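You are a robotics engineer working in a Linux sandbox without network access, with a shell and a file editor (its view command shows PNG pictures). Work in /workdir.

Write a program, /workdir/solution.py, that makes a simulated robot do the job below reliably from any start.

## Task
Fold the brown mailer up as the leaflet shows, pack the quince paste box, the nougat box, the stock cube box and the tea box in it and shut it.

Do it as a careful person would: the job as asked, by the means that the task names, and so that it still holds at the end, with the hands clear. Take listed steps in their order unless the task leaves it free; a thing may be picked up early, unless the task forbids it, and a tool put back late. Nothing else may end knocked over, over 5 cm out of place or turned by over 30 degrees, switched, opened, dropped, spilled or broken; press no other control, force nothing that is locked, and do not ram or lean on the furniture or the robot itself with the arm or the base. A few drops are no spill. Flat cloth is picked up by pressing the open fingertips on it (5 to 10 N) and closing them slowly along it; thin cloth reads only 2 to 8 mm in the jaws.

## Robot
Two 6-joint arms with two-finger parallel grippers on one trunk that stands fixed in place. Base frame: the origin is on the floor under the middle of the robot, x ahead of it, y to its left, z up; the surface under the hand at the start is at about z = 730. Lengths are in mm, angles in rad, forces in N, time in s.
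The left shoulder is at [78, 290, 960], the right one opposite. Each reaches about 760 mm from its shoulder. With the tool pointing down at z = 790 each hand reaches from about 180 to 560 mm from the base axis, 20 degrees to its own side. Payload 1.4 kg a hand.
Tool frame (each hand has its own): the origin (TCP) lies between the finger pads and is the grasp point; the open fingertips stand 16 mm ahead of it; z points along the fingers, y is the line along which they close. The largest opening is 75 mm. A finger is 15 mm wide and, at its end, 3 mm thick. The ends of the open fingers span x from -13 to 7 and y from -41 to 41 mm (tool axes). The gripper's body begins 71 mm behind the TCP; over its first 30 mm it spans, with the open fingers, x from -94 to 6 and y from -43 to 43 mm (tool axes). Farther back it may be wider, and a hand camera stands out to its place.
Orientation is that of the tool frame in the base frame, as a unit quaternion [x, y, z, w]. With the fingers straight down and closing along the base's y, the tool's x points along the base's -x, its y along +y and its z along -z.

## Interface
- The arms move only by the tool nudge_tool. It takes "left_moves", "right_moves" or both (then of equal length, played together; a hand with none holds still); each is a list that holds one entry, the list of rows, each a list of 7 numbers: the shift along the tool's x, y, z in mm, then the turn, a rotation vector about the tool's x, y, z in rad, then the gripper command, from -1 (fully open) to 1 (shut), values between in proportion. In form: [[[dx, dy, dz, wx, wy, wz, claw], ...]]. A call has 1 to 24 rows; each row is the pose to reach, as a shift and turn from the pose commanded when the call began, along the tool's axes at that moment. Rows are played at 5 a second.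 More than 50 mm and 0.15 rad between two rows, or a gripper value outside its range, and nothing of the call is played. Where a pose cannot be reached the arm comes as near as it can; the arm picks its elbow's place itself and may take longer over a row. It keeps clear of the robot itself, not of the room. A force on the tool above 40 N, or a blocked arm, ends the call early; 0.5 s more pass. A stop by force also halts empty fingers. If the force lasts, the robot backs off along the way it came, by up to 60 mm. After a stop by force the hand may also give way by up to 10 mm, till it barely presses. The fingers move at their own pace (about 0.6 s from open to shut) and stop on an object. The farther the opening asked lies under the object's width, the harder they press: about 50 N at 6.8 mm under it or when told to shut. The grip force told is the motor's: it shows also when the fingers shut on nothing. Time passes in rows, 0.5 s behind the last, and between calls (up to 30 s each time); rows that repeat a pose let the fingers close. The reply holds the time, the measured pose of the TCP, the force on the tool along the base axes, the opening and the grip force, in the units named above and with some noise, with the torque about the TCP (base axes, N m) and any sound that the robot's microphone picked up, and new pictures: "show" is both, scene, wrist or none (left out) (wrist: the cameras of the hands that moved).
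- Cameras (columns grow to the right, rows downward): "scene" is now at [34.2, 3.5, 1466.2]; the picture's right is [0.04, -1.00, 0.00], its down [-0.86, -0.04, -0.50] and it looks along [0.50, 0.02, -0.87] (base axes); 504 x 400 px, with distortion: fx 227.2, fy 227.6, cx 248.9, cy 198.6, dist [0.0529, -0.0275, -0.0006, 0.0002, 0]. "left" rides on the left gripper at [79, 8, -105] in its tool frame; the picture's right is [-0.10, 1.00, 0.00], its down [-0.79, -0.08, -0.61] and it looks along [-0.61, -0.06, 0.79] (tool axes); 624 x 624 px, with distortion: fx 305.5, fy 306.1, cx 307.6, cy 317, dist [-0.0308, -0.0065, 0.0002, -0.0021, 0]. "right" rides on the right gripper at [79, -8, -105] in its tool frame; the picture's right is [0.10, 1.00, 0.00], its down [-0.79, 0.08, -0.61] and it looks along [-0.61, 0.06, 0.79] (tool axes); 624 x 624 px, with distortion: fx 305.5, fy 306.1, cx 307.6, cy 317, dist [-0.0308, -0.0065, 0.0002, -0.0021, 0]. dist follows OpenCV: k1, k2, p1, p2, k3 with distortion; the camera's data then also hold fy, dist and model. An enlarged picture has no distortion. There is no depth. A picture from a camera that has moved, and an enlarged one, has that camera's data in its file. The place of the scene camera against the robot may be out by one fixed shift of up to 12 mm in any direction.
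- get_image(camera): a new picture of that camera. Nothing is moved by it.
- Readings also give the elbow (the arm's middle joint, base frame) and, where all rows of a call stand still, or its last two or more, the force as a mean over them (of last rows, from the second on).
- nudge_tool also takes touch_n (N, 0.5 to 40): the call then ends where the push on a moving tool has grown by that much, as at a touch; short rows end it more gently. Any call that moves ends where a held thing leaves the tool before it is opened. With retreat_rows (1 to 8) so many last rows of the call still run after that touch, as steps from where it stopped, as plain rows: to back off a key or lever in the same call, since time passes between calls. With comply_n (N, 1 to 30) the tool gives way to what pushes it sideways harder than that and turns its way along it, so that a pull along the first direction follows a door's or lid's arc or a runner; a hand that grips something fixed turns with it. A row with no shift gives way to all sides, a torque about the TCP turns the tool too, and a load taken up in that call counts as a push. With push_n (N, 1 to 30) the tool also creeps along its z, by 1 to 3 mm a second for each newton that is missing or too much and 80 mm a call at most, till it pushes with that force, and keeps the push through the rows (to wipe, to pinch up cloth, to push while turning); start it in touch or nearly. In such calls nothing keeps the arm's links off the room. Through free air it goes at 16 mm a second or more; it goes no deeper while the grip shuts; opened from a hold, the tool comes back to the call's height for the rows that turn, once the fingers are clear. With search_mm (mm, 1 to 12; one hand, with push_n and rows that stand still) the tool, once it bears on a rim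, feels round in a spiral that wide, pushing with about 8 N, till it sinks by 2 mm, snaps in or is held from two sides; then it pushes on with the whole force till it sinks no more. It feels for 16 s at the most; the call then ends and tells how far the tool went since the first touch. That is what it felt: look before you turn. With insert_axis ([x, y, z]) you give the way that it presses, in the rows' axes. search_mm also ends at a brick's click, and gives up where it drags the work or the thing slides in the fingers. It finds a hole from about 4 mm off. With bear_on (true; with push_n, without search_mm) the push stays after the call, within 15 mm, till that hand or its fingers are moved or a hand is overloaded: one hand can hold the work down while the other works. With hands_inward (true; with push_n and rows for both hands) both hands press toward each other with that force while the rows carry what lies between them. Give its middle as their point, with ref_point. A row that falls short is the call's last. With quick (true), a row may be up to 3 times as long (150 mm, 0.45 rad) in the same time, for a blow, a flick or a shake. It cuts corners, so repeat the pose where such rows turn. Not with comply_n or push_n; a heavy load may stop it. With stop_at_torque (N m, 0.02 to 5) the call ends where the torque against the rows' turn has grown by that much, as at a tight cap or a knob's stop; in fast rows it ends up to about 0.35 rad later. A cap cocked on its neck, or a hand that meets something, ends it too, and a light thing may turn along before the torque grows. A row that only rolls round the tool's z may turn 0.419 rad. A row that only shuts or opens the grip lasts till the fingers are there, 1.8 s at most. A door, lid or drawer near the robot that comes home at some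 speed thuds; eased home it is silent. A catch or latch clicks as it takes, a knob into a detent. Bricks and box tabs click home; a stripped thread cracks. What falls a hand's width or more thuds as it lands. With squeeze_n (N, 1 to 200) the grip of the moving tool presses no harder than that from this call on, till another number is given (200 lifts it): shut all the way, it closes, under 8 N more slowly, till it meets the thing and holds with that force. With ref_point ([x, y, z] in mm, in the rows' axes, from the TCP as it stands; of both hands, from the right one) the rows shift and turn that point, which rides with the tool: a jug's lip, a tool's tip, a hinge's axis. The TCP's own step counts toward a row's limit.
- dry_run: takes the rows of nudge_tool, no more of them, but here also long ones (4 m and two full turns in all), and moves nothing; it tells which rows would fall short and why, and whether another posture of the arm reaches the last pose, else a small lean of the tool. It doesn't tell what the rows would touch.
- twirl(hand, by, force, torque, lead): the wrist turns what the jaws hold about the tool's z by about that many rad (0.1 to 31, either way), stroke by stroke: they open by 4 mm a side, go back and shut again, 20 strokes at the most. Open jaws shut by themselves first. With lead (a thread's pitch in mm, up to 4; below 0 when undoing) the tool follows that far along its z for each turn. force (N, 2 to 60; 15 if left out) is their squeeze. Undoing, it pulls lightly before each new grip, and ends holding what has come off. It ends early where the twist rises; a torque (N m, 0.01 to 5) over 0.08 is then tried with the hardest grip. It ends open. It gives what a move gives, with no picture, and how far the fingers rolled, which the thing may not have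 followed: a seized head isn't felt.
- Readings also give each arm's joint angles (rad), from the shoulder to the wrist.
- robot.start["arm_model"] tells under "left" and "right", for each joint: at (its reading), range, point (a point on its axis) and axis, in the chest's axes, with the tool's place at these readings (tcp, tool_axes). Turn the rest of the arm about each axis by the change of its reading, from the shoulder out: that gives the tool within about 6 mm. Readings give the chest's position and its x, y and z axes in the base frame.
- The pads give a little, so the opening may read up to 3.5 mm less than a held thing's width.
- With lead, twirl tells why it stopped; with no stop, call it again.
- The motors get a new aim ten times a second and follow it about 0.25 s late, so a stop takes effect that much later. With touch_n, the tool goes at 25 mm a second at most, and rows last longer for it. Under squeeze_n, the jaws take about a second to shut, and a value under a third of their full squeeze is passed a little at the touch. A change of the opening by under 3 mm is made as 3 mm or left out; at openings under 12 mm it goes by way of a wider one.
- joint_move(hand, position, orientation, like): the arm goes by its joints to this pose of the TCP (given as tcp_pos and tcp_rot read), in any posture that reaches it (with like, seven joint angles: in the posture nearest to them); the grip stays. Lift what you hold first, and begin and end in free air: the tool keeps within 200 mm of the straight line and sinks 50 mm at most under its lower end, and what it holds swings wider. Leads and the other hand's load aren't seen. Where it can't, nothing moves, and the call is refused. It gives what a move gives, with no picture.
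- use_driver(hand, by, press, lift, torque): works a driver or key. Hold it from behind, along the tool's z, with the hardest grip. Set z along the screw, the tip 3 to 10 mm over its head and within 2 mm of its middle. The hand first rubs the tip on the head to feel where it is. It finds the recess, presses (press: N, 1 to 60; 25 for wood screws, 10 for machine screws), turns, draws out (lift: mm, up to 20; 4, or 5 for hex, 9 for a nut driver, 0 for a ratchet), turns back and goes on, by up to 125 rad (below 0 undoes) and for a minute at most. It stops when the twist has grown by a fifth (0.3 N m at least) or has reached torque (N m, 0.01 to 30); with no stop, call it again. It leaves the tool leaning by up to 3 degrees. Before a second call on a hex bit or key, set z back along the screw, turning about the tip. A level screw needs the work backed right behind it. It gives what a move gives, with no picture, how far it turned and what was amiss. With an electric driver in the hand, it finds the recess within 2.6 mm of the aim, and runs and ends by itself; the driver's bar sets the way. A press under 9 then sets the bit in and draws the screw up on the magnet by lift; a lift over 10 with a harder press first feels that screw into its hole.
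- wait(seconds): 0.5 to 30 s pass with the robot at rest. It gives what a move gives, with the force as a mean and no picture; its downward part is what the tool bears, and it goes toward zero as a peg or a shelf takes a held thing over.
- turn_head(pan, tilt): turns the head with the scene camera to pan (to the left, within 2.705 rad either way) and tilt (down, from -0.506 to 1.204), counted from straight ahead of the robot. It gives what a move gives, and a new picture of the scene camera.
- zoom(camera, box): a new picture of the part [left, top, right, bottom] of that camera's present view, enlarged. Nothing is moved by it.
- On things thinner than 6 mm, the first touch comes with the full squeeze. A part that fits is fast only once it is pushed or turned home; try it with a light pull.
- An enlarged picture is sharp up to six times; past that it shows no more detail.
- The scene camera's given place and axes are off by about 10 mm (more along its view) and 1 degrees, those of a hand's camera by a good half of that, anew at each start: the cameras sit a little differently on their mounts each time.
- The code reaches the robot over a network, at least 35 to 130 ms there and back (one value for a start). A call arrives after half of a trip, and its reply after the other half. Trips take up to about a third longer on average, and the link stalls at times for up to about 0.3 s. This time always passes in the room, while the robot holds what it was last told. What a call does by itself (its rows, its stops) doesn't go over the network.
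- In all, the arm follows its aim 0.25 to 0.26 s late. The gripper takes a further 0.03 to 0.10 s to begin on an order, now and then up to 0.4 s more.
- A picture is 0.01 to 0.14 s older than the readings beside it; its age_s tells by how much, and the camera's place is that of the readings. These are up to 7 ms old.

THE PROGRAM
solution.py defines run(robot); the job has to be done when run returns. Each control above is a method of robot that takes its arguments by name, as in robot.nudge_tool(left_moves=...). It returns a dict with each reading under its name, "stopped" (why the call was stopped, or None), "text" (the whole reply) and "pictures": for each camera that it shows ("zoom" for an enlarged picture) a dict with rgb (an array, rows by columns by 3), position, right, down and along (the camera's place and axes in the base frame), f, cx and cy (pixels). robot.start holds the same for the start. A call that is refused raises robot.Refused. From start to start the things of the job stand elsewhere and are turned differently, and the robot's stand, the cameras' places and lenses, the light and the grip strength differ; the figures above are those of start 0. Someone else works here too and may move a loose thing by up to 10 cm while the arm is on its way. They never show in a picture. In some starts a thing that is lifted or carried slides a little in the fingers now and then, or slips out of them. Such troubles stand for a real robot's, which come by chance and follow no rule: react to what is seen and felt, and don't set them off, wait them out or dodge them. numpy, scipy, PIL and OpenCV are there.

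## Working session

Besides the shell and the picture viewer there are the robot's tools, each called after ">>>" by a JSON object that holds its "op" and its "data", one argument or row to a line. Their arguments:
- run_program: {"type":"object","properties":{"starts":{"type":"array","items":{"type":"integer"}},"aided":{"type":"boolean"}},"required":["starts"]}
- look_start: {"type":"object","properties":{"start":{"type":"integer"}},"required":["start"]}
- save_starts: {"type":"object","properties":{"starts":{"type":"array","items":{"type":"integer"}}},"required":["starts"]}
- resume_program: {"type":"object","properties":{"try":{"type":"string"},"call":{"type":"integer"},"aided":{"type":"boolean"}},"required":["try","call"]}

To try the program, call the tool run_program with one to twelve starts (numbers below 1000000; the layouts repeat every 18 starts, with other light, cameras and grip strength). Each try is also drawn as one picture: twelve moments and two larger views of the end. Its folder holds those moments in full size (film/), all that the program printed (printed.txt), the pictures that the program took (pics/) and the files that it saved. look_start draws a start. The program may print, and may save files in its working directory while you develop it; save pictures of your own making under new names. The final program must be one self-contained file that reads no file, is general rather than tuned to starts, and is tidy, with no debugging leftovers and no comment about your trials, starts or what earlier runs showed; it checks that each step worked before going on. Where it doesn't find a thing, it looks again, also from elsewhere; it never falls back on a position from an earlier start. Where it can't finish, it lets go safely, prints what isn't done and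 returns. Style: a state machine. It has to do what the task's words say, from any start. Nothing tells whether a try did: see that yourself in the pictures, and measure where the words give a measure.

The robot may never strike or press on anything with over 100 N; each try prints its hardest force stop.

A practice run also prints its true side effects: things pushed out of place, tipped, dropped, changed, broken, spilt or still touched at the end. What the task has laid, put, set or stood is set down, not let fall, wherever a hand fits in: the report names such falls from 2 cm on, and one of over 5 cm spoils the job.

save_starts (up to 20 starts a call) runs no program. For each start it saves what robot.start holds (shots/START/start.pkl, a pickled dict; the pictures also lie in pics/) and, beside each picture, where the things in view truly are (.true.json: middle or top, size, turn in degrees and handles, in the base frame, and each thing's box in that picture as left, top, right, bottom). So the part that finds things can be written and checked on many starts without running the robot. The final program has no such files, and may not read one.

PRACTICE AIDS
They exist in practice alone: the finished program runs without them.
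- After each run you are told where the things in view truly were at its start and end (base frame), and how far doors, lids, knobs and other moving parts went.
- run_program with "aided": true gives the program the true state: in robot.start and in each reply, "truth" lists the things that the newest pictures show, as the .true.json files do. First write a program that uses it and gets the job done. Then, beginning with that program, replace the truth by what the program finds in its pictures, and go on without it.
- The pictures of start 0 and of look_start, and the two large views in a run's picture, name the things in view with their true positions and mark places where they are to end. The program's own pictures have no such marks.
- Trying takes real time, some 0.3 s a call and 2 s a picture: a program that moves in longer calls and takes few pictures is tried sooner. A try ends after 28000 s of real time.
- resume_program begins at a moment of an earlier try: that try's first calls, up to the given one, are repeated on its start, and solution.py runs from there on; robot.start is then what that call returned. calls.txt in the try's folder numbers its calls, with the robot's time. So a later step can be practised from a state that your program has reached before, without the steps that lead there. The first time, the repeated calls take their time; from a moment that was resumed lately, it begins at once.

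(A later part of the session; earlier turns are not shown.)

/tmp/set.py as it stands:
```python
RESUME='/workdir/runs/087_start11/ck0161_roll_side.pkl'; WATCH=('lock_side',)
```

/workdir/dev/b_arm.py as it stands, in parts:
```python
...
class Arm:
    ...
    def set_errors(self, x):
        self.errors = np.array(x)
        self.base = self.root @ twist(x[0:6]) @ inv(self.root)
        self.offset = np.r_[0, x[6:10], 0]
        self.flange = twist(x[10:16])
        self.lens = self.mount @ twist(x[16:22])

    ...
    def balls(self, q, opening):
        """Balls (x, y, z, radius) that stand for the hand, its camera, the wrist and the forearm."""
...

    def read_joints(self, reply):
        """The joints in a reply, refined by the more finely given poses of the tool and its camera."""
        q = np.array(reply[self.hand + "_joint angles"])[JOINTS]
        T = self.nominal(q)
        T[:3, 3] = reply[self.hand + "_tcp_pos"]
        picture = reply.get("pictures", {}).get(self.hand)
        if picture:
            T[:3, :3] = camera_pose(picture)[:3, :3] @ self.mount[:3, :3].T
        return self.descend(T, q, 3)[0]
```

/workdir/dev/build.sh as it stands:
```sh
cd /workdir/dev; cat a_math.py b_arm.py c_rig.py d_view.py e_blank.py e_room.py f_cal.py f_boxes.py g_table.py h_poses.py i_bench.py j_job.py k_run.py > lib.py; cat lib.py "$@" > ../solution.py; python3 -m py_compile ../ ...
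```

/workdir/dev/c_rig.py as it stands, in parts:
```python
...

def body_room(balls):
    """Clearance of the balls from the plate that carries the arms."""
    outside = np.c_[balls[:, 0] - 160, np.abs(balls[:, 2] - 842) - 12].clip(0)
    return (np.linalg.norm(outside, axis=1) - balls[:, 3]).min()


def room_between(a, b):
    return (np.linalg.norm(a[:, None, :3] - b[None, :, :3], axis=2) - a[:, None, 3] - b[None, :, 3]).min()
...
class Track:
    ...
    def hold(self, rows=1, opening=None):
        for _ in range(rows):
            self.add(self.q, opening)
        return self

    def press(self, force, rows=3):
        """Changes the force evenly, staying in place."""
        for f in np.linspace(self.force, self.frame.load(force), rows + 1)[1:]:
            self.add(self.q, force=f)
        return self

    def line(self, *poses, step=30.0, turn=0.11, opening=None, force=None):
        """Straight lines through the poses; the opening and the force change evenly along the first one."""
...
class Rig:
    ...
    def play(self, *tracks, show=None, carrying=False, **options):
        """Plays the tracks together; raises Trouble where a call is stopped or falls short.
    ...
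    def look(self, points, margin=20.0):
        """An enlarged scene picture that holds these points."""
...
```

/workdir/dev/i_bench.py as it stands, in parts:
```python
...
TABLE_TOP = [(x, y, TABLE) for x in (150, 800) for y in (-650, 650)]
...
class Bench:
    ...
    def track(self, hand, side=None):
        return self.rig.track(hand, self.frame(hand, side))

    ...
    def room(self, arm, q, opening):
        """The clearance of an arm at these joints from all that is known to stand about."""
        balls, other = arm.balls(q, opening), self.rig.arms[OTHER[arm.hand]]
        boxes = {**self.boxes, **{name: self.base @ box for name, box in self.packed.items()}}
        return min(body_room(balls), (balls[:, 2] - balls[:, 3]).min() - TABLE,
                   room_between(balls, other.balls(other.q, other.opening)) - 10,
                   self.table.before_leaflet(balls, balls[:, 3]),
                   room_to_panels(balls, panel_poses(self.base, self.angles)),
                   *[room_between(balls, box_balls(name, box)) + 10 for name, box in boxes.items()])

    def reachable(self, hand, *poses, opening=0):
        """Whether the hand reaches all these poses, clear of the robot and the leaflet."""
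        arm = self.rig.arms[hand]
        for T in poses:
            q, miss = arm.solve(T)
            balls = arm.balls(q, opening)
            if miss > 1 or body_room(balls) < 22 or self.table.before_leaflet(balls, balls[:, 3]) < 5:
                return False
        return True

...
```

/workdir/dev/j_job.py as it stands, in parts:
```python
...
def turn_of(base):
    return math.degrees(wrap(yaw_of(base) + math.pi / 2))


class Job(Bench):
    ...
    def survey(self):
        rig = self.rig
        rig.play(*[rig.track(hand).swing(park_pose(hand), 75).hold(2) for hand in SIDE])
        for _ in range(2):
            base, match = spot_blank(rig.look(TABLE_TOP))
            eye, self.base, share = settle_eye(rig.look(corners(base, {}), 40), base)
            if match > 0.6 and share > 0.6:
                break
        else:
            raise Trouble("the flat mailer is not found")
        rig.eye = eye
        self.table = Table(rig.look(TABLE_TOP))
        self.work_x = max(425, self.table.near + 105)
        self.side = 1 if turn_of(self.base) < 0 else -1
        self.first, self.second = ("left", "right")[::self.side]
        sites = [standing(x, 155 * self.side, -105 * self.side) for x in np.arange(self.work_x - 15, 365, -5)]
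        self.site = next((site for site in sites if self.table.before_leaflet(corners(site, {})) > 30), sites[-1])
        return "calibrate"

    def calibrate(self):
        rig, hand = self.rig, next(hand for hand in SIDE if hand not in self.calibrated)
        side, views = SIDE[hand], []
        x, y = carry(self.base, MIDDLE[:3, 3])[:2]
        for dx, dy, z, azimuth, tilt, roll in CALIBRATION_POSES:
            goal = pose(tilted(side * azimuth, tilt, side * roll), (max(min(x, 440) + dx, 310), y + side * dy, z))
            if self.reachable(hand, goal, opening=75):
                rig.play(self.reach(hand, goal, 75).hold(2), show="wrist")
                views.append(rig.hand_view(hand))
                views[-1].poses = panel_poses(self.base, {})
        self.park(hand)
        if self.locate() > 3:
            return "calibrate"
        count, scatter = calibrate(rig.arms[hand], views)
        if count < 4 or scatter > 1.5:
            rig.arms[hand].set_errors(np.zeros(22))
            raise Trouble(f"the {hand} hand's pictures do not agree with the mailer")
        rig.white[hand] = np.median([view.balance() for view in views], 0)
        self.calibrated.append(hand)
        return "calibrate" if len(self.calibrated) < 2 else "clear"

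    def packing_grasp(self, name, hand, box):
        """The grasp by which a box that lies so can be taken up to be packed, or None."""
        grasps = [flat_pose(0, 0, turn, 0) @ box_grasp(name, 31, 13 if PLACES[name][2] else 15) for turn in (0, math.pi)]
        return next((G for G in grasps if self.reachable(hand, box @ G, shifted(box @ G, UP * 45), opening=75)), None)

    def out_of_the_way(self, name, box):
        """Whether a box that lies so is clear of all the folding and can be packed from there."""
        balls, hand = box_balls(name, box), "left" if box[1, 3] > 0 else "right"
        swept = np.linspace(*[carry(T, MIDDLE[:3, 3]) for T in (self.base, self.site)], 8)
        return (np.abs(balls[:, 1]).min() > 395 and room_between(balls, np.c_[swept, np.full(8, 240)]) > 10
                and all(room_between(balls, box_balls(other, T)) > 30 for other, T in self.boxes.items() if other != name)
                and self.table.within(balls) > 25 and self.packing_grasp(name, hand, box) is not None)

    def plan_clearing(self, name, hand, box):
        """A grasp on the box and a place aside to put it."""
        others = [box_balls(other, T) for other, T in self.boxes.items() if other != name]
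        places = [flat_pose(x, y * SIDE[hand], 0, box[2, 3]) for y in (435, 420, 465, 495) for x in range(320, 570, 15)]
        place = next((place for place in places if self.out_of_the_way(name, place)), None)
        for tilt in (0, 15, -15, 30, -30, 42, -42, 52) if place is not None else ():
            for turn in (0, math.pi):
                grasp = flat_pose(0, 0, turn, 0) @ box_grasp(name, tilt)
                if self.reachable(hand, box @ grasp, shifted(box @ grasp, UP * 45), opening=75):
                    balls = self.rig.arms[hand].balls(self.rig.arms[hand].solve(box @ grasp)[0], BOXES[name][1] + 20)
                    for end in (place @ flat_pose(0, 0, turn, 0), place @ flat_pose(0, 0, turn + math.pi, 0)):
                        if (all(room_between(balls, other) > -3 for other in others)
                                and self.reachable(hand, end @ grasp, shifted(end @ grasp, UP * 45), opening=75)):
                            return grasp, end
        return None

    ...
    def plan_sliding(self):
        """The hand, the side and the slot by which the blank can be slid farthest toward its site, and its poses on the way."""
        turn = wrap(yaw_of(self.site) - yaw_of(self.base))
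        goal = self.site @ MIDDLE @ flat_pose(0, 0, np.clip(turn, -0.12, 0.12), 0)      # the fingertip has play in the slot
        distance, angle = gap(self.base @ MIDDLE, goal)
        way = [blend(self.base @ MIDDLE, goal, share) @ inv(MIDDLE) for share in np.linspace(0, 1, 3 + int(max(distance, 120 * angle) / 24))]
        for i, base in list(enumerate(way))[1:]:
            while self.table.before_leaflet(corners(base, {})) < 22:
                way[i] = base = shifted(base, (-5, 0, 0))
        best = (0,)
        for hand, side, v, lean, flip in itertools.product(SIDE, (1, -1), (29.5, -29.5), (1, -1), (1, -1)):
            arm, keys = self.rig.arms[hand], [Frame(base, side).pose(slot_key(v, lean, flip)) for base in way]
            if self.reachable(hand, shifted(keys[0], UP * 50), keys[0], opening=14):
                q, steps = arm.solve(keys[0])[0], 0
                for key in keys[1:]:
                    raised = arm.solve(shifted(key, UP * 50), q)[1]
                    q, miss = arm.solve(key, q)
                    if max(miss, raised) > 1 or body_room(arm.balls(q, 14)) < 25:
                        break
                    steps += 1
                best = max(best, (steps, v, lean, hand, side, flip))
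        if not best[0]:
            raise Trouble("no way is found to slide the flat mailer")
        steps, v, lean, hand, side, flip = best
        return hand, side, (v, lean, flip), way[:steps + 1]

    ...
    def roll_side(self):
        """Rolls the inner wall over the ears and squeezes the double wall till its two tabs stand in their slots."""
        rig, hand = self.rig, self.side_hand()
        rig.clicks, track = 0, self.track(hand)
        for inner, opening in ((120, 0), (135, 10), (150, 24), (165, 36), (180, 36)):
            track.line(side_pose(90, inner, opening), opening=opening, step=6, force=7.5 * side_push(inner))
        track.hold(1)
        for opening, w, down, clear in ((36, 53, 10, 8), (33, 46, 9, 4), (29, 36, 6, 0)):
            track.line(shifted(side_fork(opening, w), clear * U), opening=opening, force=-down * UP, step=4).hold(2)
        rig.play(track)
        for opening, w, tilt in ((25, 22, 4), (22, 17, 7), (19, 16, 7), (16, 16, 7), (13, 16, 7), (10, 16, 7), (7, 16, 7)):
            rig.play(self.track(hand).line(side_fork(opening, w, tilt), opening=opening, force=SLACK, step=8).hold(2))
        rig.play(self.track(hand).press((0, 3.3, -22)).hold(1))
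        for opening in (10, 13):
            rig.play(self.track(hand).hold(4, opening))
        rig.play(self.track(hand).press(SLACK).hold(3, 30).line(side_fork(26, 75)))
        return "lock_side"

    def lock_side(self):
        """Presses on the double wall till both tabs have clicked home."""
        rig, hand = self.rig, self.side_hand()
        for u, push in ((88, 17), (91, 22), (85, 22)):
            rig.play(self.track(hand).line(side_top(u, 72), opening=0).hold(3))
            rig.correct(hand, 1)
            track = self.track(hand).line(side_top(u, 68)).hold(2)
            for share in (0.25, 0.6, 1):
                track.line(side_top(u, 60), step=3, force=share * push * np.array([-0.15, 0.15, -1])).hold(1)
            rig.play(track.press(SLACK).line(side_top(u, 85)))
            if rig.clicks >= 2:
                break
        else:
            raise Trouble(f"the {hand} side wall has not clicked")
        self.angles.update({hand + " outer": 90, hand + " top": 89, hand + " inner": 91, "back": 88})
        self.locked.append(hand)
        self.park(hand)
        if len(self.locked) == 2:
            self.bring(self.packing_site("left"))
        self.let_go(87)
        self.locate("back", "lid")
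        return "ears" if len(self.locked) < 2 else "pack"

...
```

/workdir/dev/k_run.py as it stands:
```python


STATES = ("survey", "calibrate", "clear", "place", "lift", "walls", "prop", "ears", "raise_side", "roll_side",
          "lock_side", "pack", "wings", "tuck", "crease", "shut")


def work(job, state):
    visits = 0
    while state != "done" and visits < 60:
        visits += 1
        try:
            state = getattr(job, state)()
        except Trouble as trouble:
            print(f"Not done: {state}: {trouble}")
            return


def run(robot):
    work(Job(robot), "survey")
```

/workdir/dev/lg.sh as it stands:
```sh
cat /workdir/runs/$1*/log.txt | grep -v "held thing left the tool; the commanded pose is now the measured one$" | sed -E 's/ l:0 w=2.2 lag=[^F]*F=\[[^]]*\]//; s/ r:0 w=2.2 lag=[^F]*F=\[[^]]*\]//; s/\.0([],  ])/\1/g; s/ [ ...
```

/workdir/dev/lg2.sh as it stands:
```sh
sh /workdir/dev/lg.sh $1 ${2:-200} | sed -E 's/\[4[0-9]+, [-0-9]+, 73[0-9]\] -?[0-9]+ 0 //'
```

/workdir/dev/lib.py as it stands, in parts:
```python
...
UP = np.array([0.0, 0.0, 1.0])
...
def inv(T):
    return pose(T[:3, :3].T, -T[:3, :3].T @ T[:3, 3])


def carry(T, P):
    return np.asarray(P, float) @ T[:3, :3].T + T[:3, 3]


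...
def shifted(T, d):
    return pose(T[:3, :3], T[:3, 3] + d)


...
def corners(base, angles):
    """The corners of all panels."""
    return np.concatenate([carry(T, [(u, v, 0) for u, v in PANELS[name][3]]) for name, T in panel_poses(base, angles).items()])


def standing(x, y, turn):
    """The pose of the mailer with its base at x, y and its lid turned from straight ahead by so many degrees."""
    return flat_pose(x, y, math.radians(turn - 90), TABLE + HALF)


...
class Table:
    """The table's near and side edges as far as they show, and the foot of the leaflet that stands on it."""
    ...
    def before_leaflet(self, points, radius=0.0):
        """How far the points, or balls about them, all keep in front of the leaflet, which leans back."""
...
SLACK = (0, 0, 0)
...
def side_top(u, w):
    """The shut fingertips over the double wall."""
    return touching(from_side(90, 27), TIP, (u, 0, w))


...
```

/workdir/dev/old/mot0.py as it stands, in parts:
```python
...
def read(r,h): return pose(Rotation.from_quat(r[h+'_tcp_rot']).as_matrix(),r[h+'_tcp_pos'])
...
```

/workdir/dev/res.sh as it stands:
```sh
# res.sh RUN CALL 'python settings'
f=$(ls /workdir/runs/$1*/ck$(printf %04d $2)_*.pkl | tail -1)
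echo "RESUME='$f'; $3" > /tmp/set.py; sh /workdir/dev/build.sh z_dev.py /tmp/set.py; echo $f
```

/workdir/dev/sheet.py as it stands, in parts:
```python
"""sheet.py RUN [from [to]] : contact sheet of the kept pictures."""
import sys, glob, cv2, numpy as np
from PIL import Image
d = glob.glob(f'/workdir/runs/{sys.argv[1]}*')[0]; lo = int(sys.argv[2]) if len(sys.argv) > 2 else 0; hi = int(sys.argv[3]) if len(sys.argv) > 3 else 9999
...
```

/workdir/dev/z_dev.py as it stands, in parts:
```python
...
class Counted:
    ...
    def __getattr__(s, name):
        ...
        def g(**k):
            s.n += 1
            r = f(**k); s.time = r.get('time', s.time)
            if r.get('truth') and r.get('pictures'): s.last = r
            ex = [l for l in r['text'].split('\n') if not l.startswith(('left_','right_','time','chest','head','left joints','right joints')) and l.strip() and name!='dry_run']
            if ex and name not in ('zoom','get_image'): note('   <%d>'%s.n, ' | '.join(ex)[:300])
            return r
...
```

```bash
cd /workdir/dev; python3 - <<'E'
import re
def sub(f,a,b,n=1):
    s=open(f).read(); assert a in s,(f,a); open(f,'w').write(s.replace(a,b) if n==0 else s.replace(a,b,n))
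sub('c_rig.py','''def body_room(balls):
    """Clearance of the balls from the plate that carries the arms."""
    outside = np.c_[balls[:, 0] - 160, np.abs(balls[:, 2] - 842) - 12].clip(0)
    return (np.linalg.norm(outside, axis=1) - balls[:, 3]).min()


''','')
sub('b_arm.py','''    def read_joints(''','''    def body_room(self, balls):
        """The clearance of its balls from the plate that carries the arms."""
        x, _, z = carry(inv(self.base), balls[:, :3]).T
        return (np.hypot((x - 160).clip(0), (np.abs(z - 842) - 12).clip(0)) - balls[:, 3]).min()

    def read_joints(''')
sub('i_bench.py','body_room(balls)','arm.body_room(balls)',0)
sub('j_job.py','body_room(arm.balls','arm.body_room(arm.balls',0)
sub('z_dev.py',"'left joints','right joints'))","'left joints','right joints','stops so far'))")
sub('j_job.py','''        self.table = Table(rig.look(TABLE_TOP))
        self.work_x = max(425, self.table.near + 105)
        self.side = 1 if turn_of(self.base) < 0 else -1
        self.first, self.second = ("left", "right")[::self.side]
        sites = [standing(x, 155 * self.side, -105 * self.side) for x in np.arange(self.work_x - 15, 365, -5)]
        self.site = next((site for site in sites if self.table.before_leaflet(corners(site, {})) > 30), sites[-1])
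        return "calibrate"
''','''        self.table = Table(rig.look(TABLE_TOP))
        return "calibrate"
''')
sub('j_job.py','''        return "calibrate" if len(self.calibrated) < 2 else "clear"
''','''        return "calibrate" if len(self.calibrated) < 2 else "lay_out"

    def lay_out(self):
        """Moves the head camera's place to where the arms say it is, and chooses where to work."""
        rig = self.rig
        drift = np.mean([carry(arm.base, (250, 0, 850)) - (250, 0, 850) for arm in rig.arms.values()], 0) * (1, 1, 0)
        for arm in rig.arms.values():
            arm.set_errors(arm.errors - np.r_[drift, np.zeros(19)])
        rig.eye, self.base = shifted(rig.eye, -drift), shifted(self.base, -drift)
        self.table = Table(rig.look(TABLE_TOP))
        self.work_x = max(425, self.table.near + 105)
        self.side = 1 if turn_of(self.base) < 0 else -1
        self.first, self.second = ("left", "right")[::self.side]
        sites = [standing(x, 155 * self.side, -105 * self.side) for x in np.arange(self.work_x - 15, 365, -5)]
        self.site = next((site for site in sites if self.table.before_leaflet(corners(site, {})) > 30), sites[-1])
        return "clear"
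''')
sub('k_run.py','"calibrate", "clear"','"calibrate", "lay_out", "clear"')
sub('j_job.py','''        for opening in (10, 13):
            rig.play(self.track(hand).hold(4, opening))
''','''        for opening in (10, 13) if rig.clicks < 2 else ():
            rig.play(self.track(hand).press((0, 2.4, -16), 2).hold(4, opening))
''')
sub('j_job.py','((88, 17), (91, 22), (85, 22))','((88, 20), (91, 24), (85, 24))')
sub('j_job.py','rig.play(track.press(SLACK).line(side_top(u, 85)))','rig.play(track.hold(3).press(SLACK).line(side_top(u, 85)))')
E
grep -n body_room fake.py; cat fake.py | head -70
```

```text
22:            L['body'] = min(L['body'], *[body_room(b) for b in B.values()]); L['arms'] = min(L['arms'], room_between(*B.values()))
"""Offline kinematic check of the whole job with a robot that follows perfectly."""
import sys, pickle, json, glob, time
import lib
from lib import *
np.set_printoptions(precision=0, suppress=True, linewidth=190)
class FakeRobot:
    def __init__(s, start): s.start = start
    def wait(s, **k): pass
def fake(n, verbose=False, mirror=False):
    start = pickle.load(open(f'/workdir/shots/{n}/start.pkl', 'rb'))
    tj = json.load(open(glob.glob(f'/workdir/shots/{n}/pics/*scene.true.json')[0])); things = tj if isinstance(tj, list) else tj.get('things', tj.get('truth'))
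    th = {t['name']: t for t in things}
    for f in glob.glob(f'/workdir/shots/{n}/pics/*.true.json'):
        tj = json.load(open(f))
        for t in (tj if isinstance(tj, list) else tj.get('things', tj.get('truth'))): th.setdefault(t['name'], t)
    job = Job(FakeRobot(start)); rig = job.rig; log = {}; cur = ['']
    def play(*tracks, **k):
        tracks = [t for t in tracks if t.rows]
        for i in range(max(len(t.rows) for t in tracks)):
            for t in tracks: t.arm.q, t.arm.opening, t.arm.force = t.rows[min(i, len(t.rows) - 1)]
            B = {h: a.balls(a.q, a.opening) for h, a in rig.arms.items()}; L = log.setdefault(cur[0], dict(body=999, arms=999, leaf=999, mail=999, up=999, rows=0)); L['rows'] += 1
            L['body'] = min(L['body'], *[body_room(b) for b in B.values()]); L['arms'] = min(L['arms'], room_between(*B.values()))
            if job.table:
                L['leaf'] = min(L['leaf'], *[job.table.before_leaflet(b, b[:, 3]) for b in B.values()])
                if cur[0].startswith('pack'): L['up'] = min(L['up'], *[room_to_panels(b[12:], panel_poses(job.base, job.angles)) for b in B.values()])
                if verbose:
                    for h, b in B.items():
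                        if cur[0].startswith('pack'):
                            for name, T in panel_poses(job.base, job.angles).items():
                                r = [room_to_panels(b[k:k+1], {name: T}) for k in range(12, len(b))] if room_to_panels(b[12:], {name: T}) < 3 else [9]
                                if min(r) < 3: print(cur[0], i, h, name, 12 + np.argmin(r), round(min(r)), carry(inv(job.base), b[12 + np.argmin(r), :3]))
                        if job.table.before_leaflet(b, b[:, 3]) < 5:
                            k = np.argmin([job.table.before_leaflet(x[None], x[3]) for x in b]); print(cur[0], i, h, 'leaf', k, b[k])
        if job.table: L['mail'] = min(L['mail'], job.table.before_leaflet(corners(job.base, job.angles)))
        rig.clicks += 2
    rig.play = play; rig.where = lambda h: rig.arms[h].tool(); rig.look = lambda *a: None; rig.hand_view = lambda h: type('V', (), {})()
    rig.width = lambda h: 2.3 if rig.arms[h].opening < 1 else rig.arms[h].opening + (6 if rig.arms[h].opening > 20 else 1.2)
    m = th['brown mailer']; base = flat_pose(*m['centre'][:2], math.radians(m['yaw']), TABLE + HALF)
    lib.spot_blank = lambda v: (base, 1); lib.settle_eye = lambda v, b: (rig.eye, b, 1); lib.calibrate = lambda a, v: (len(v), 0); lib.box_shown = lambda *a: 1
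    if n < 9:
        d = pickle.load(open(f'/workdir/runs/072_start{n + 18}/survey.pkl', 'rb')); t = RealTable(View(dict(d['wide'][1], rgb=d['wide'][0]), d['eye'], d['balls']))
    else:
        t = RealTable(View(start['pictures']['scene'], rig.eye)); t.near = max(215, np.median(t.foot[:, 0]) - 475); t.left, t.right = min(t.left, 600), max(t.right, -560)
    lib.Table = lambda v: t
    truth = {k: flat_pose(*th[k]['centre'][:2], math.radians(th[k]['yaw']), TABLE + BOXES[k][2] / 2) for k in BOXES}
    job.find_box = lambda name: job.boxes.setdefault(name, truth[name]); lib.fit_box = lambda v, name, near: job.boxes.get(name)
    def locate(*a):
        if cur[0].startswith('place') and abs(math.degrees(wrap(yaw_of(job.base) - yaw_of(job.site)))) < 7.2: job.base = job.base @ MIDDLE @ flat_pose(0, 0, wrap(yaw_of(job.site) - yaw_of(job.base)), 0) @ inv(MIDDLE)
        return 0
    job.locate = locate; job.still_shows = lambda *a: False
    state = 'survey'; seen = {}; t0 = time.time(); err = ''
    while state != 'done':
        seen[state] = seen.get(state, 0) + 1; cur[0] = f'{state}{seen[state]}'
        if seen[state] > 7: err = 'LOOP ' + state; break
        try: state = getattr(job, state)()
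        except Trouble as e:
            import traceback; err = f'{cur[0]}: {e} @' + ','.join(str(f.lineno) for f in traceback.extract_tb(e.__traceback__)[1:-1]); break
    bad = [f"{k}:" + ' '.join(f'{a}={v[a]:.0f}' for a, lim in (('body', 21), ('arms', 25), ('leaf', 10), ('mail', 15), ('up', 3)) if v[a] < lim) for k, v in log.items()]
    print(n, 'm', job.side, 'near %.0f foot %.0f site %.0f' % (t.near, t.foot[:, 0].min(), job.site[0, 3]), {k: v for k, v in seen.items() if k in ('clear', 'place')}, 'rows', sum(v['rows'] for v in log.values()), '%.0fs' % (time.time() - t0), err, '|', '; '.join(b for b in bad if not b.endswith(':')), flush=True)
RealTable = lib.Table
if __name__ == '__main__':
    for n in sys.argv[1:]: fake(int(n.strip('v')), 'v' in n)
```

```bash
cd /workdir/dev; sed -i 's/\[body_room(b) for b in B.values()\]/[rig.arms[h].body_room(b) for h, b in B.items()]/' fake.py; python3 - <<'E'
def sub(f,a,b,n=1):
    s=open(f).read(); assert a in s,(f,a); open(f,'w').write(s.replace(a,b) if n==0 else s.replace(a,b,n))
sub('i_bench.py','def reachable(self, hand, *poses, opening=0):','def reachable(self, hand, *poses, opening=0, spare=0):')
sub('i_bench.py','arm.body_room(balls) < 22 or','arm.body_room(balls) < 22 + spare or')
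sub('j_job.py','def packing_grasp(self, name, hand, box):','def packing_grasp(self, name, hand, box, spare=0):')
sub('j_job.py','shifted(box @ G, UP * 45), opening=75)), None)','shifted(box @ G, UP * 45), opening=75, spare=spare)), None)')
sub('j_job.py','def out_of_the_way(self, name, box):','def out_of_the_way(self, name, box, spare=4):')
sub('j_job.py','self.packing_grasp(name, hand, box) is not None','self.packing_grasp(name, hand, box, spare) is not None')
sub('j_job.py','if self.out_of_the_way(name, place)), None)','if self.out_of_the_way(name, place, 10)), None)')
E
echo "WATCH=('wings','tuck','crease','shut')" > /tmp/set.py; sh build.sh z_dev.py /tmp/set.py; (OMP_NUM_THREADS=1 python3 fake.py 0 1 2 3 4 5 6 7 8 > /tmp/fake.txt 2>&1 &)
```

```text
(no output)
```

>>> {"op": "run_program", "data": {
  "starts": [11],
  "aided": true
}}

```text
start 11: the program ran to its end; ended at 440 s after 222 calls; force stops 0; side effects: ob box front is still touched; picture: runs/094_start11/film.png
truly, at the start (base frame, mm): brown mailer middle [392.0, 9.0, 731.0], turned -80.0 degrees; quince paste box middle [584.0, 423.0, 739.0], turned 153.0 degrees; brown mailer inside top [396.0, 10.0, 733.0], turned -80.0 degrees; nougat box middle [426.0, -305.0, 739.0], turned -129.0 degrees; stock cube box middle [591.0, 259.0, 739.0], turned -99.0 degrees; tea box middle [580.0, -180.0, 739.0], turned -139.0 degrees; brown mailer left inner wall middle [360.0, 197.0, 731.0], turned to 0.0 degrees (shut 90.0, open 0.0); brown mailer left wall top middle [365.0, 166.0, 731.0], turned to 0.0 degrees (shut 90.0, open 0.0); brown mailer left outer wall middle [370.0, 135.0, 731.0], turned to -0.0 degrees (shut 90.0, open 0.0); brown mailer left front ear middle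 [289.0, 113.0, 731.0], turned to -0.0 degrees (shut 90.0, open 0.0); brown mailer left back ear middle [454.0, 142.0, 731.0], turned to 0.0 degrees (shut 90.0, open 0.0); brown mailer right front ear middle [330.0, -123.0, 731.0], turned to -0.0 degrees (shut 90.0, open 0.0); brown mailer front wall middle [309.0, -5.0, 731.0], turned to 0.0 degrees (shut 90.0, open 0.0); brown mailer right outer wall middle [414.0, -116.0, 731.0], turned to -0.0 degrees (shut 90.0, open 0.0); brown mailer left lid wing middle [541.0, 145.0, 731.0], turned to 0.0 degrees (shut 90.0, open 0.0); brown mailer right wall top middle [419.0, -147.0, 731.0], turned to 0.0 degrees (shut 90.0, open 0.0)
truly, at the end (base frame, mm): brown mailer middle [430.0, -13.0, 731.0], turned -84.0 degrees; quince paste box middle [357.0, 437.0, 739.0], turned -180.0 degrees; brown mailer inside top [434.0, -12.0, 733.0], turned -84.0 degrees; stock cube box middle [479.0, 437.0, 739.0], turned 180.0 degrees; brown mailer front wall middle [374.0, -18.0, 760.0], turned to 89.9 degrees (shut 90.0, open 0.0); brown mailer right outer wall middle [440.0, -111.0, 760.0], turned to 89.5 degrees (shut 90.0, open 0.0); brown mailer right wall top middle [440.0, -107.0, 789.0], turned to 88.4 degrees (shut 90.0, open 0.0); brown mailer left lid wing middle [480.0, 101.0, 844.0], turned to 1.3 degrees (shut 90.0, open 0.0); brown mailer left back ear middle [454.0, 94.0, 760.0], turned to 68.4 degrees (shut 90.0, open 0.0); brown mailer left front ear middle [365.0, 101.0, 759.0], turned to 6.1 degrees (shut 90.0, open 0.0); brown mailer left outer wall middle [418.0, 114.0, 733.0], turned to 2.6 degrees (shut 90.0, open 0.0); brown mailer lid middle [491.0, -6.0, 843.0], turned to -0.2 degrees (shut 90.0, open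 0.0); brown mailer left wall top middle [415.0, 145.0, 736.0], turned to 38.3 degrees (shut 90.0, open 0.0); brown mailer left inner wall middle [412.0, 168.0, 757.0], turned to -0.7 degrees (shut 90.0, open 0.0); brown mailer back wall middle [488.0, -7.0, 760.0], turned to 87.7 degrees (shut 90.0, open 0.0); brown mailer tuck flap middle [495.0, -6.0, 923.0], turned to 0.0 degrees (shut 90.0, open 0.0)
truly, parts that move: brown mailer left inner wall turns from 90 (shut) to 0 (open) degrees: 0 at the start, -0.7 to 6.2 on the way, -0.7 at the end; brown mailer left wall top turns from 90 (shut) to 0 (open) degrees: 0 at the start, 0 to 39.5 on the way, 38.3 at the end; brown mailer left outer wall turns from 90 (shut) to 0 (open) degrees: -0 at the start, -2.4 to 11.4 on the way, 2.6 at the end; brown mailer left front ear turns from 90 (shut) to 0 (open) degrees: -0 at the start, -0 to 85.1 on the way, 6.1 at the end; brown mailer left back ear turns from 90 (shut) to 0 (open) degrees: 0 at the start, -96 to 136.9 on the way, 68.4 at the end; brown mailer right front ear turns from 90 (shut) to 0 (open) degrees: -0 at the start, -0 to 93.6 on the way, 89.5 at the end; brown mailer front wall turns from 90 (shut) to 0 (open) degrees: 0 at the start, -2.3 to 121.1 on the way, 89.9 at the end; brown mailer right outer wall turns from 90 (shut) to 0 (open) degrees: -0 at the start, -2.1 to 90.6 on the way, 89.5 at the end
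!! 220 lock_side the left side wall has not clicked lock_side:1698
Not done: lock_side: the left side wall has not clicked
```

```bash
cd /workdir/dev; sh lg2.sh 094 220 | awk '/== ears/{n++} n>=1' | cut -c1-200; cat /tmp/fake.txt
```

```text
== ears call 141 t=281 cpu=11
[142]   approach l:21 w=39.6 lag=[-2  0  1] F=[-4  1  1]
[143]   locate [ 445.8 -108.7] turn 33 d=0.4 share=0.73  | true [456, -107, 736] -56 4 back=69 front=62 Lbe=-78
[144]   take_hold l:11 w=2.2 lag=[-2  1 -1] F=[0 1 2]
[145]   take_hold l:5 w=2.2 lag=[-1 -2 -2] F=[1 0 2]
[146]   bring l:14 w=2.2 lag=[-1  1  1] F=[ 0 -1  2]
[147]   ears l:2 w=2.2 lag=[-4 -3 -5] F=[-1 -1 11]
[148]   locate [423.9  -1. ] turn -0 d=1.5 share=0.85 back=78 lid=1 | true [433, 1, 733] -90 2 back=78 front=91 Lbe=-63
[149]   approach r:11 w=0 lag=[0 3 2] F=[1 0 1]
[151]   fold_ear r:27 w=0 lag=[ 0  0 -2] F=[ 0  0 -2]
[152]   approach r:4 w=0 lag=[ 1  1 -2] F=[ 1  3 -1]
[154]   fold_ear r:27 w=0 lag=[0 0 1] F=[-1  0 -2]
[155]   locate [425.    0.4] turn 0.7 d=2.6 share=0.81 back=77 lid=2 | true [434, 2, 733] -89 2 back=77 front=91 Rbe=80 Rfe=85
== raise_side call 155 t=314 cpu=11
[156]   raise_side l:5 w=2.2 lag=[-1 -1 -1] F=[1 1 0] r:9 w=0 lag=[ 3 -1  1] F=[ 0 -1  1]
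[157]   raise_side r:6 w=0 lag=[ 2 -2 -2] F=[1 1 0]
[158]   raise_side l:9 w=2.2 lag=[-6 -5 -5] F=[ 0  0 13] r:4 w=0 lag=[ 3  0 -3] F=[ 1  1 -2]
[159]   raise_side r:15 w=0 lag=[-2 -1  1] F=[ 1  1 -2]
[160]   raise_side l:2 w=2.2 lag=[-6 -5 -5] F=[-1  0 11] r:0 w=0 lag=[-2 -1  1] F=[ 2  1 -1]
[163]   locate [422.6   3.2] turn 1.1 d=4 share=0.66 back=80 lid=-1 | true [432, 9, 733] -88 2 back=78 front=88 Rbe=89 Rfe=89 Rinner=4 Router=87 Rtop=4
== roll_side call 163 t=325 cpu=11
[164]   roll_side r:24 w=30.1 lag=[  1 -12 -10] F=[ 1 -1  3]
[165]   roll_side r:4 w=24.6 lag=[-4 -7  0] F=[ 2 -3  2]
[166]   roll_side r:3 w=23.1 lag=[-8 -5  5] F=[ 2 -4  3]
[167]   roll_side r:3 w=20.5 lag=[-8 -4  6] F=[ 0 -3  6]
[168]   roll_side r:3 w=17.4 lag=[-8 -4  7] F=[ 0 -2  7]
[169]   roll_side r:3 w=13.6 lag=[-7 -4  7] F=[-2 -1  6]
[170]   roll_side r:3 w=10.8 lag=[-7 -3  7] F=[-2 -2  4]
[171]   roll_side r:3 w=9.9 lag=[-9 -3  7] F=[0 0 4]
   <172> heard: click, click
[172]   roll_side r:4 w=9.7 lag=[-9 -6  2] F=[ 0 -4 25]
[173]   roll_side r:8 w=29.7 lag=[-2  2  0] F=[-1  2 -1]
== lock_side call 173 t=343 cpu=12
[174]   lock_side r:4 w=0 lag=[-1  1  1] F=[ 2 -2  1]
[175]   lock_side r:18 w=0 lag=[ 4 -4 -4] F=[ 0  0 -2]
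[176]   park r:14 w=75 lag=[-1 -2  0] F=[-1 -1 -1]
[177]   let_go l:7 w=30.1 lag=[ 0 -1 -2] F=[ 1  1 -1]
[178]   park l:15 w=74.8 lag=[-1  1  0] F=[ 0 -2 -1]
[179]   locate [422.4   7.6] turn 1.1 d=4.4 share=0.95 back=87 lid=1 | true Rfe=90 Rtop=89
== ears call 179 t=358 cpu=12
[180]   approach r:19 w=40 lag=[ 0 -2 -1] F=[ 1 -1  1]
[181]   locate [422.3   7.7] turn 1 d=0.3 share=0.94  | true back=88 front=87 Rbe=90 Rfe=90 Rinner=91 Router=90 Rtop=89
[182]   take_hold r:11 w=2.2 lag=[ 3 -1 -1] F=[ 0 -1  0]
[183]   take_hold r:1 w=2.2 lag=[ 3 -2 -2] F=[ 0 -2  4]
[184]   bring r:7 w=2.2 lag=[ 2 -1 -1] F=[ 1 -1  1]
[185]   ears r:2 w=2.2 lag=[ 4 -3 -3] F=[ 0  2 13]
[186]   locate [424.   -0.2] turn 7.7 d=1.1 share=0.95 back=88 lid=-0 | true back=88 front=89 Rbe=90 Rfe=90 Rinner=91 Router=90 Rtop=88
[187]   approach l:12 w=0 lag=[-1 -2  1] F=[ 0 -6  1]
[189]   fold_ear l:32 w=0 lag=[-1  2 -2] F=[ 1  1 -2]
[190]   approach l:3 w=0 lag=[ 2 -3 -1] F=[0 0 0]
[192]   fold_ear l:27 w=0 lag=[-3 -1 -1] F=[ 1  2 -1]
[193]   locate [425.5  -1.9] turn 6.6 d=3.2 share=0.94 back=89 lid=-1 | true front=89 Lbe=68 Lfe=85 Rbe=90 Rfe=90 Rinner=91 Router=90 Rtop=88
== raise_side call 193 t=389 cpu=12
[194]   raise_side l:9 w=0 lag=[-1  2  0] F=[ 0 -1  0] r:3 w=2.2 lag=[ 4 -6 -4] F=[-1  1 -1]
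[195]   raise_side l:6 w=0 lag=[-5  1 -3] F=[-3  2 -2]
[196]   raise_side l:4 w=0 lag=[-4  3 -4] F=[-2  1 -1] r:7 w=2.2 lag=[ 9 -9 -3] F=[ 2 -1 14]
[197]   raise_side l:15 w=0 lag=[ 6 -2  3] F=[0 0 0]
[198]   raise_side l:0 w=0 lag=[ 6 -2  3] F=[-1 -2  0] r:2 w=2.2 lag=[ 9 -9 -3] F=[ 2 -1 14]
[201]   locate [421.6 -15.1] turn 5 d=14.4 share=0.46 back=88 lid=-1 | true front=90 Lbe=68 Lfe=85 Louter=7 Rbe=90 Rfe=90 Rinner=91 Router=90 Rtop=88
== roll_side call 201 t=400 cpu=13
[203]   roll_side l:25 w=29.7 lag=[-12 -17 -17] F=[-1 -1  0]
[204]   roll_side l:4 w=26.6 lag=[ 0 -1 -1] F=[-2 -2  1]
[205]   roll_side l:3 w=21.6 lag=[ 1 -1  1] F=[-1 -1  0]
[206]   roll_side l:3 w=18.7 lag=[ 0  0 -1] F=[0 0 0]
[207]   roll_side l:3 w=15.6 lag=[ 0 -1 -2] F=[1 0 0]
[208]   roll_side l:3 w=12.5 lag=[-1  0 -1] F=[1 1 0]
[209]   roll_side l:3 w=9.2 lag=[-1 -1 -2] F=[ 1  1 -1]
[210]   roll_side l:3 w=7 lag=[ 0 -1 -2] F=[2 1 0]
[211]   roll_side l:4 w=7 lag=[ -1  -4 -14] F=[ 2  0 16]
[212]   roll_side l:6 w=9.9 lag=[ -1  -3 -12] F=[-1 -2  7]
[213]   roll_side l:6 w=13 lag=[ -2  -3 -12] F=[-1 -2  8]
[214]   roll_side l:8 w=30.1 lag=[1 2 0] F=[ 1  1 -1]
== lock_side call 214 t=423 cpu=13
[215]   lock_side l:4 w=0 lag=[0 2 2] F=[-2 -2  1]
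[216]   lock_side l:18 w=0 lag=[-2 -2 -2] F=[-1 -2 -1]
[217]   lock_side l:4 w=0 lag=[ 0 -3 -1] F=[ 0 -1  0]
[218]   lock_side l:18 w=0 lag=[-2  1 -3] F=[ 0  1 -3]
[219]   lock_side l:4 w=0 lag=[ 0  3 -1] F=[-2 -1  0]
[220]   lock_side l:18 w=0 lag=[-1 -1 -2] F=[ 1  1 -3]
!! lock_side Trouble('the left side wall has not clicked') lock_side:1698
[221] FAIL front=90 Lbe=68 Lfe=6 Louter=3 Rbe=90 Rfe=90 Rinner=91 Router=90 Rtop=88
[222] END front=90 Lbe=68 Lfe=6 Louter=3 Rbe=90 Rfe=90 Rinner=91 Router=90 Rtop=88
time 439.6
Traceback (most recent call last):
  File "/workdir/dev/fake.py", line 62, in <module>
    for n in sys.argv[1:]: fake(int(n.strip('v')), 'v' in n)
                           ~~~~^^^^^^^^^^^^^^^^^^^^^^^^^^^^^
  File "/workdir/dev/fake.py", line 55, in fake
    try: state = getattr(job, state)()
                 ~~~~~~~~~~~~~~~~~~~^^
  File "/workdir/dev/lib.py", line 1412, in calibrate
    rig.white[hand] = np.median([view.balance() for view in views], 0)
                                 ^^^^^^^^^^^^
AttributeError: 'V' object has no attribute 'balance'
```

```bash
cd /workdir/dev; sed -i "s/rig.hand_view = lambda h: type('V', (), {})()/rig.hand_view = lambda h: type('V', (), {'balance': lambda s: np.zeros(2)})(); rig.correct = lambda *a: None/" fake.py; sh res.sh 094 193 "WATCH=('raise_side',); FINE={'raise_side':4}; STOP='roll_side'; DIG[0]=1";  (OMP_NUM_THREADS=1 python3 fake.py 0 1 2 3 4 5 6 7 8 > /tmp/fake.txt 2>&1 &)
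```

```text
/workdir/runs/094_start11/ck0193_raise_side.pkl
```

>>> {"op": "resume_program", "data": {
  "try": "094_start11",
  "call": 193,
  "aided": true
}}

```text
start 11: the program ran to its end; ended at 406 s after 28 calls; force stops 0; side effects: ob box front is still touched; picture: runs/095_start11/film.png
truly, at the start (base frame, mm): brown mailer middle [392.0, 9.0, 731.0], turned -80.0 degrees; quince paste box middle [584.0, 423.0, 739.0], turned 153.0 degrees; brown mailer inside top [396.0, 10.0, 733.0], turned -80.0 degrees; nougat box middle [426.0, -305.0, 739.0], turned -129.0 degrees; stock cube box middle [591.0, 259.0, 739.0], turned -99.0 degrees; tea box middle [580.0, -180.0, 739.0], turned -139.0 degrees; brown mailer left inner wall middle [360.0, 197.0, 731.0], turned to 0.0 degrees (shut 90.0, open 0.0); brown mailer left wall top middle [365.0, 166.0, 731.0], turned to 0.0 degrees (shut 90.0, open 0.0); brown mailer left outer wall middle [370.0, 135.0, 731.0], turned to -0.0 degrees (shut 90.0, open 0.0); brown mailer left front ear middle [289.0, 113.0, 731.0], turned to -0.0 degrees (shut 90.0, open 0.0); brown mailer left back ear middle [454.0, 142.0, 731.0], turned to 0.0 degrees (shut 90.0, open 0.0); brown mailer right front ear middle [330.0, -123.0, 731.0], turned to -0.0 degrees (shut 90.0, open 0.0); brown mailer front wall middle [309.0, -5.0, 731.0], turned to 0.0 degrees (shut 90.0, open 0.0); brown mailer right outer wall middle [414.0, -116.0, 731.0], turned to -0.0 degrees (shut 90.0, open 0.0); brown mailer left lid wing middle [541.0, 145.0, 731.0], turned to 0.0 degrees (shut 90.0, open 0.0); brown mailer right wall top middle [419.0, -147.0, 731.0], turned to 0.0 degrees (shut 90.0, open 0.0)
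truly, at the end (base frame, mm): brown mailer middle [431.0, -14.0, 731.0], turned -84.0 degrees; quince paste box middle [357.0, 437.0, 739.0], turned -180.0 degrees; brown mailer inside top [435.0, -13.0, 733.0], turned -84.0 degrees; nougat box middle [485.0, -435.0, 739.0], turned -179.0 degrees; stock cube box middle [479.0, 437.0, 739.0], turned 180.0 degrees; tea box middle [347.0, -437.0, 739.0], turned -180.0 degrees; brown mailer right front ear middle [408.0, -111.0, 759.0], turned to 89.5 degrees (shut 90.0, open 0.0); brown mailer right inner wall middle [440.0, -105.0, 761.0], turned to 90.9 degrees (shut 90.0, open 0.0); brown mailer front wall middle [374.0, -19.0, 760.0], turned to 90.0 degrees (shut 90.0, open 0.0); brown mailer right outer wall middle [440.0, -112.0, 760.0], turned to 89.5 degrees (shut 90.0, open 0.0); brown mailer right wall top middle [440.0, -109.0, 789.0], turned to 88.4 degrees (shut 90.0, open 0.0); brown mailer left front ear middle [390.0, 80.0, 759.0], turned to 84.7 degrees (shut 90.0, open 0.0); brown mailer left lid wing middle [481.0, 99.0, 844.0], turned to 1.3 degrees (shut 90.0, open 0.0); brown mailer left back ear middle [455.0, 93.0, 760.0], turned to 68.4 degrees (shut 90.0, open 0.0); brown mailer left inner wall middle [414.0, 163.0, 765.0], turned to -0.6 degrees (shut 90.0, open 0.0); brown mailer left outer wall middle [419.0, 112.0, 735.0], turned to 7.7 degrees (shut 90.0, open 0.0)
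truly, parts that move: brown mailer left inner wall turns from 90 (shut) to 0 (open) degrees: 0 at the start, -0.6 to 13.7 on the way, -0.6 at the end; brown mailer left wall top turns from 90 (shut) to 0 (open) degrees: 0 at the start, 0 to 52.8 on the way, 41.1 at the end; brown mailer left outer wall turns from 90 (shut) to 0 (open) degrees: -0 at the start, -2.4 to 25.9 on the way, 7.7 at the end; brown mailer left front ear turns from 90 (shut) to 0 (open) degrees: -0 at the start, -0 to 84.8 on the way, 84.7 at the end; brown mailer left back ear turns from 90 (shut) to 0 (open) degrees: 0 at the start, -96 to 136.9 on the way, 68.4 at the end; brown mailer right front ear turns from 90 (shut) to 0 (open) degrees: -0 at the start, -0 to 93.6 on the way, 89.5 at the end; brown mailer front wall turns from 90 (shut) to 0 (open) degrees: 0 at the start, -2.3 to 121.1 on the way, 90 at the end; brown mailer right outer wall turns from 90 (shut) to 0 (open) degrees: -0 at the start, -2.1 to 90.6 on the way, 89.5 at the end
```

```bash
cd /workdir/dev; sh lg.sh 095 170 | sed -E 's/ R(be|fe|inner|outer|top)=[0-9.]+//g'; python3 sheet.py 095
```

```text
== raise_side call 193 t=0 cpu=0
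[194]   raise_side l:4 w=0 lag=[-2  0  0] F=[ 0 -3  2] r:3 w=2.2 lag=[ 4 -6 -5] F=[ 0  1 -1]
[195]   watch [429, -6, 748] -83 1 back=87.8 front=89.8
[196]   raise_side l:4 w=0 lag=[-3  1  0] F=[ 1 -1  1] r:1 w=2.2 lag=[ 4 -6 -5] F=[ 0  0 -2]
[197]   watch [429, -6, 748] -83 1 back=87.8 front=89.8
[198]   raise_side l:1 w=0 lag=[-1  0  0] F=[ 0 -1  2] r:1 w=2.2 lag=[ 4 -6 -4] F=[-1 -1 -1]
[199]   watch [429, -6, 748] -83 1 back=87.8 front=89.7
[200]   raise_side l:4 w=0 lag=[-2 -2 -1] F=[-2  1 -1]
[201]   watch [429, -7, 748] -83 2 front=89.7 Lbe=68.4
[202]   raise_side l:2 w=0 lag=[-4  0 -2] F=[-2  1 -1]
[203]   watch [430, -14, 746] -84 2 front=89.7 Lbe=68.4 Louter=2
[204]   raise_side l:4 w=0 lag=[-4  2 -3] F=[-2  2 -2] r:4 w=2.2 lag=[ 9 -8 -2] F=[3 0 5]
[205]   watch [431, -14, 733] -84 1 front=89.7 Lbe=68.4 Linner=5.9 Louter=11.4 Ltop=6.7
[206]   raise_side l:1 w=0 lag=[-4  2 -3] F=[-2  1 -2] r:3 w=2.2 lag=[10 -9 -3] F=[ 2 -2 15]
[207]   watch [431, -14, 733] -84 1 front=89.7 Lbe=68.4 Linner=6 Louter=11.4 Ltop=6.7
[208]   raise_side l:4 w=0 lag=[-3  0 -1] F=[-3  2 -2]
[209]   watch [431, -14, 733] -84 1 front=89.7 Lfe=84.7 Linner=13.6 Louter=22.4 Ltop=19.5
[210]   raise_side l:4 w=0 lag=[-2 -1 -1] F=[-3  3 -2]
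[211]   watch [431, -14, 733] -84 1 front=89.7 Lbe=71.1 Lfe=84.7 Linner=13.1 Louter=25.9 Ltop=52.8
[212]   raise_side l:4 w=0 lag=[6 0 2] F=[-1  1 -3]
[213]   watch [431, -14, 733] -84 1 front=89.6 Lbe=68.6 Lfe=84.7 Ltop=41.1
[214]   raise_side l:3 w=0 lag=[ 6 -1  2] F=[-1  1 -1]
[215]   watch [431, -14, 733] -84 1 front=89.6 Lbe=68.4 Lfe=84.7 Louter=7.7
[216]   raise_side l:0 w=0 lag=[ 6 -1  2] F=[ 0  0 -1] r:2 w=2.2 lag=[ 9 -9 -3] F=[ 1 -1 13]
[217]   watch [431, -14, 731] -84 0 front=90 Lbe=68.4 Lfe=84.7 Louter=7.7
[220]   locate [421.  -15.6] turn 5.1 d=15 share=0.47 back=88 lid=-1 | true [431, -14, 731] -84 0 front=90 Lbe=68.4 Lfe=84.7 Louter=7.7 R
== roll_side call 220 t=405 cpu=1
[221] END [431, -14, 731] -84 0 front=90 Lbe=68.4 Lfe=84.7 Louter=7.7
time 405.4
12
```

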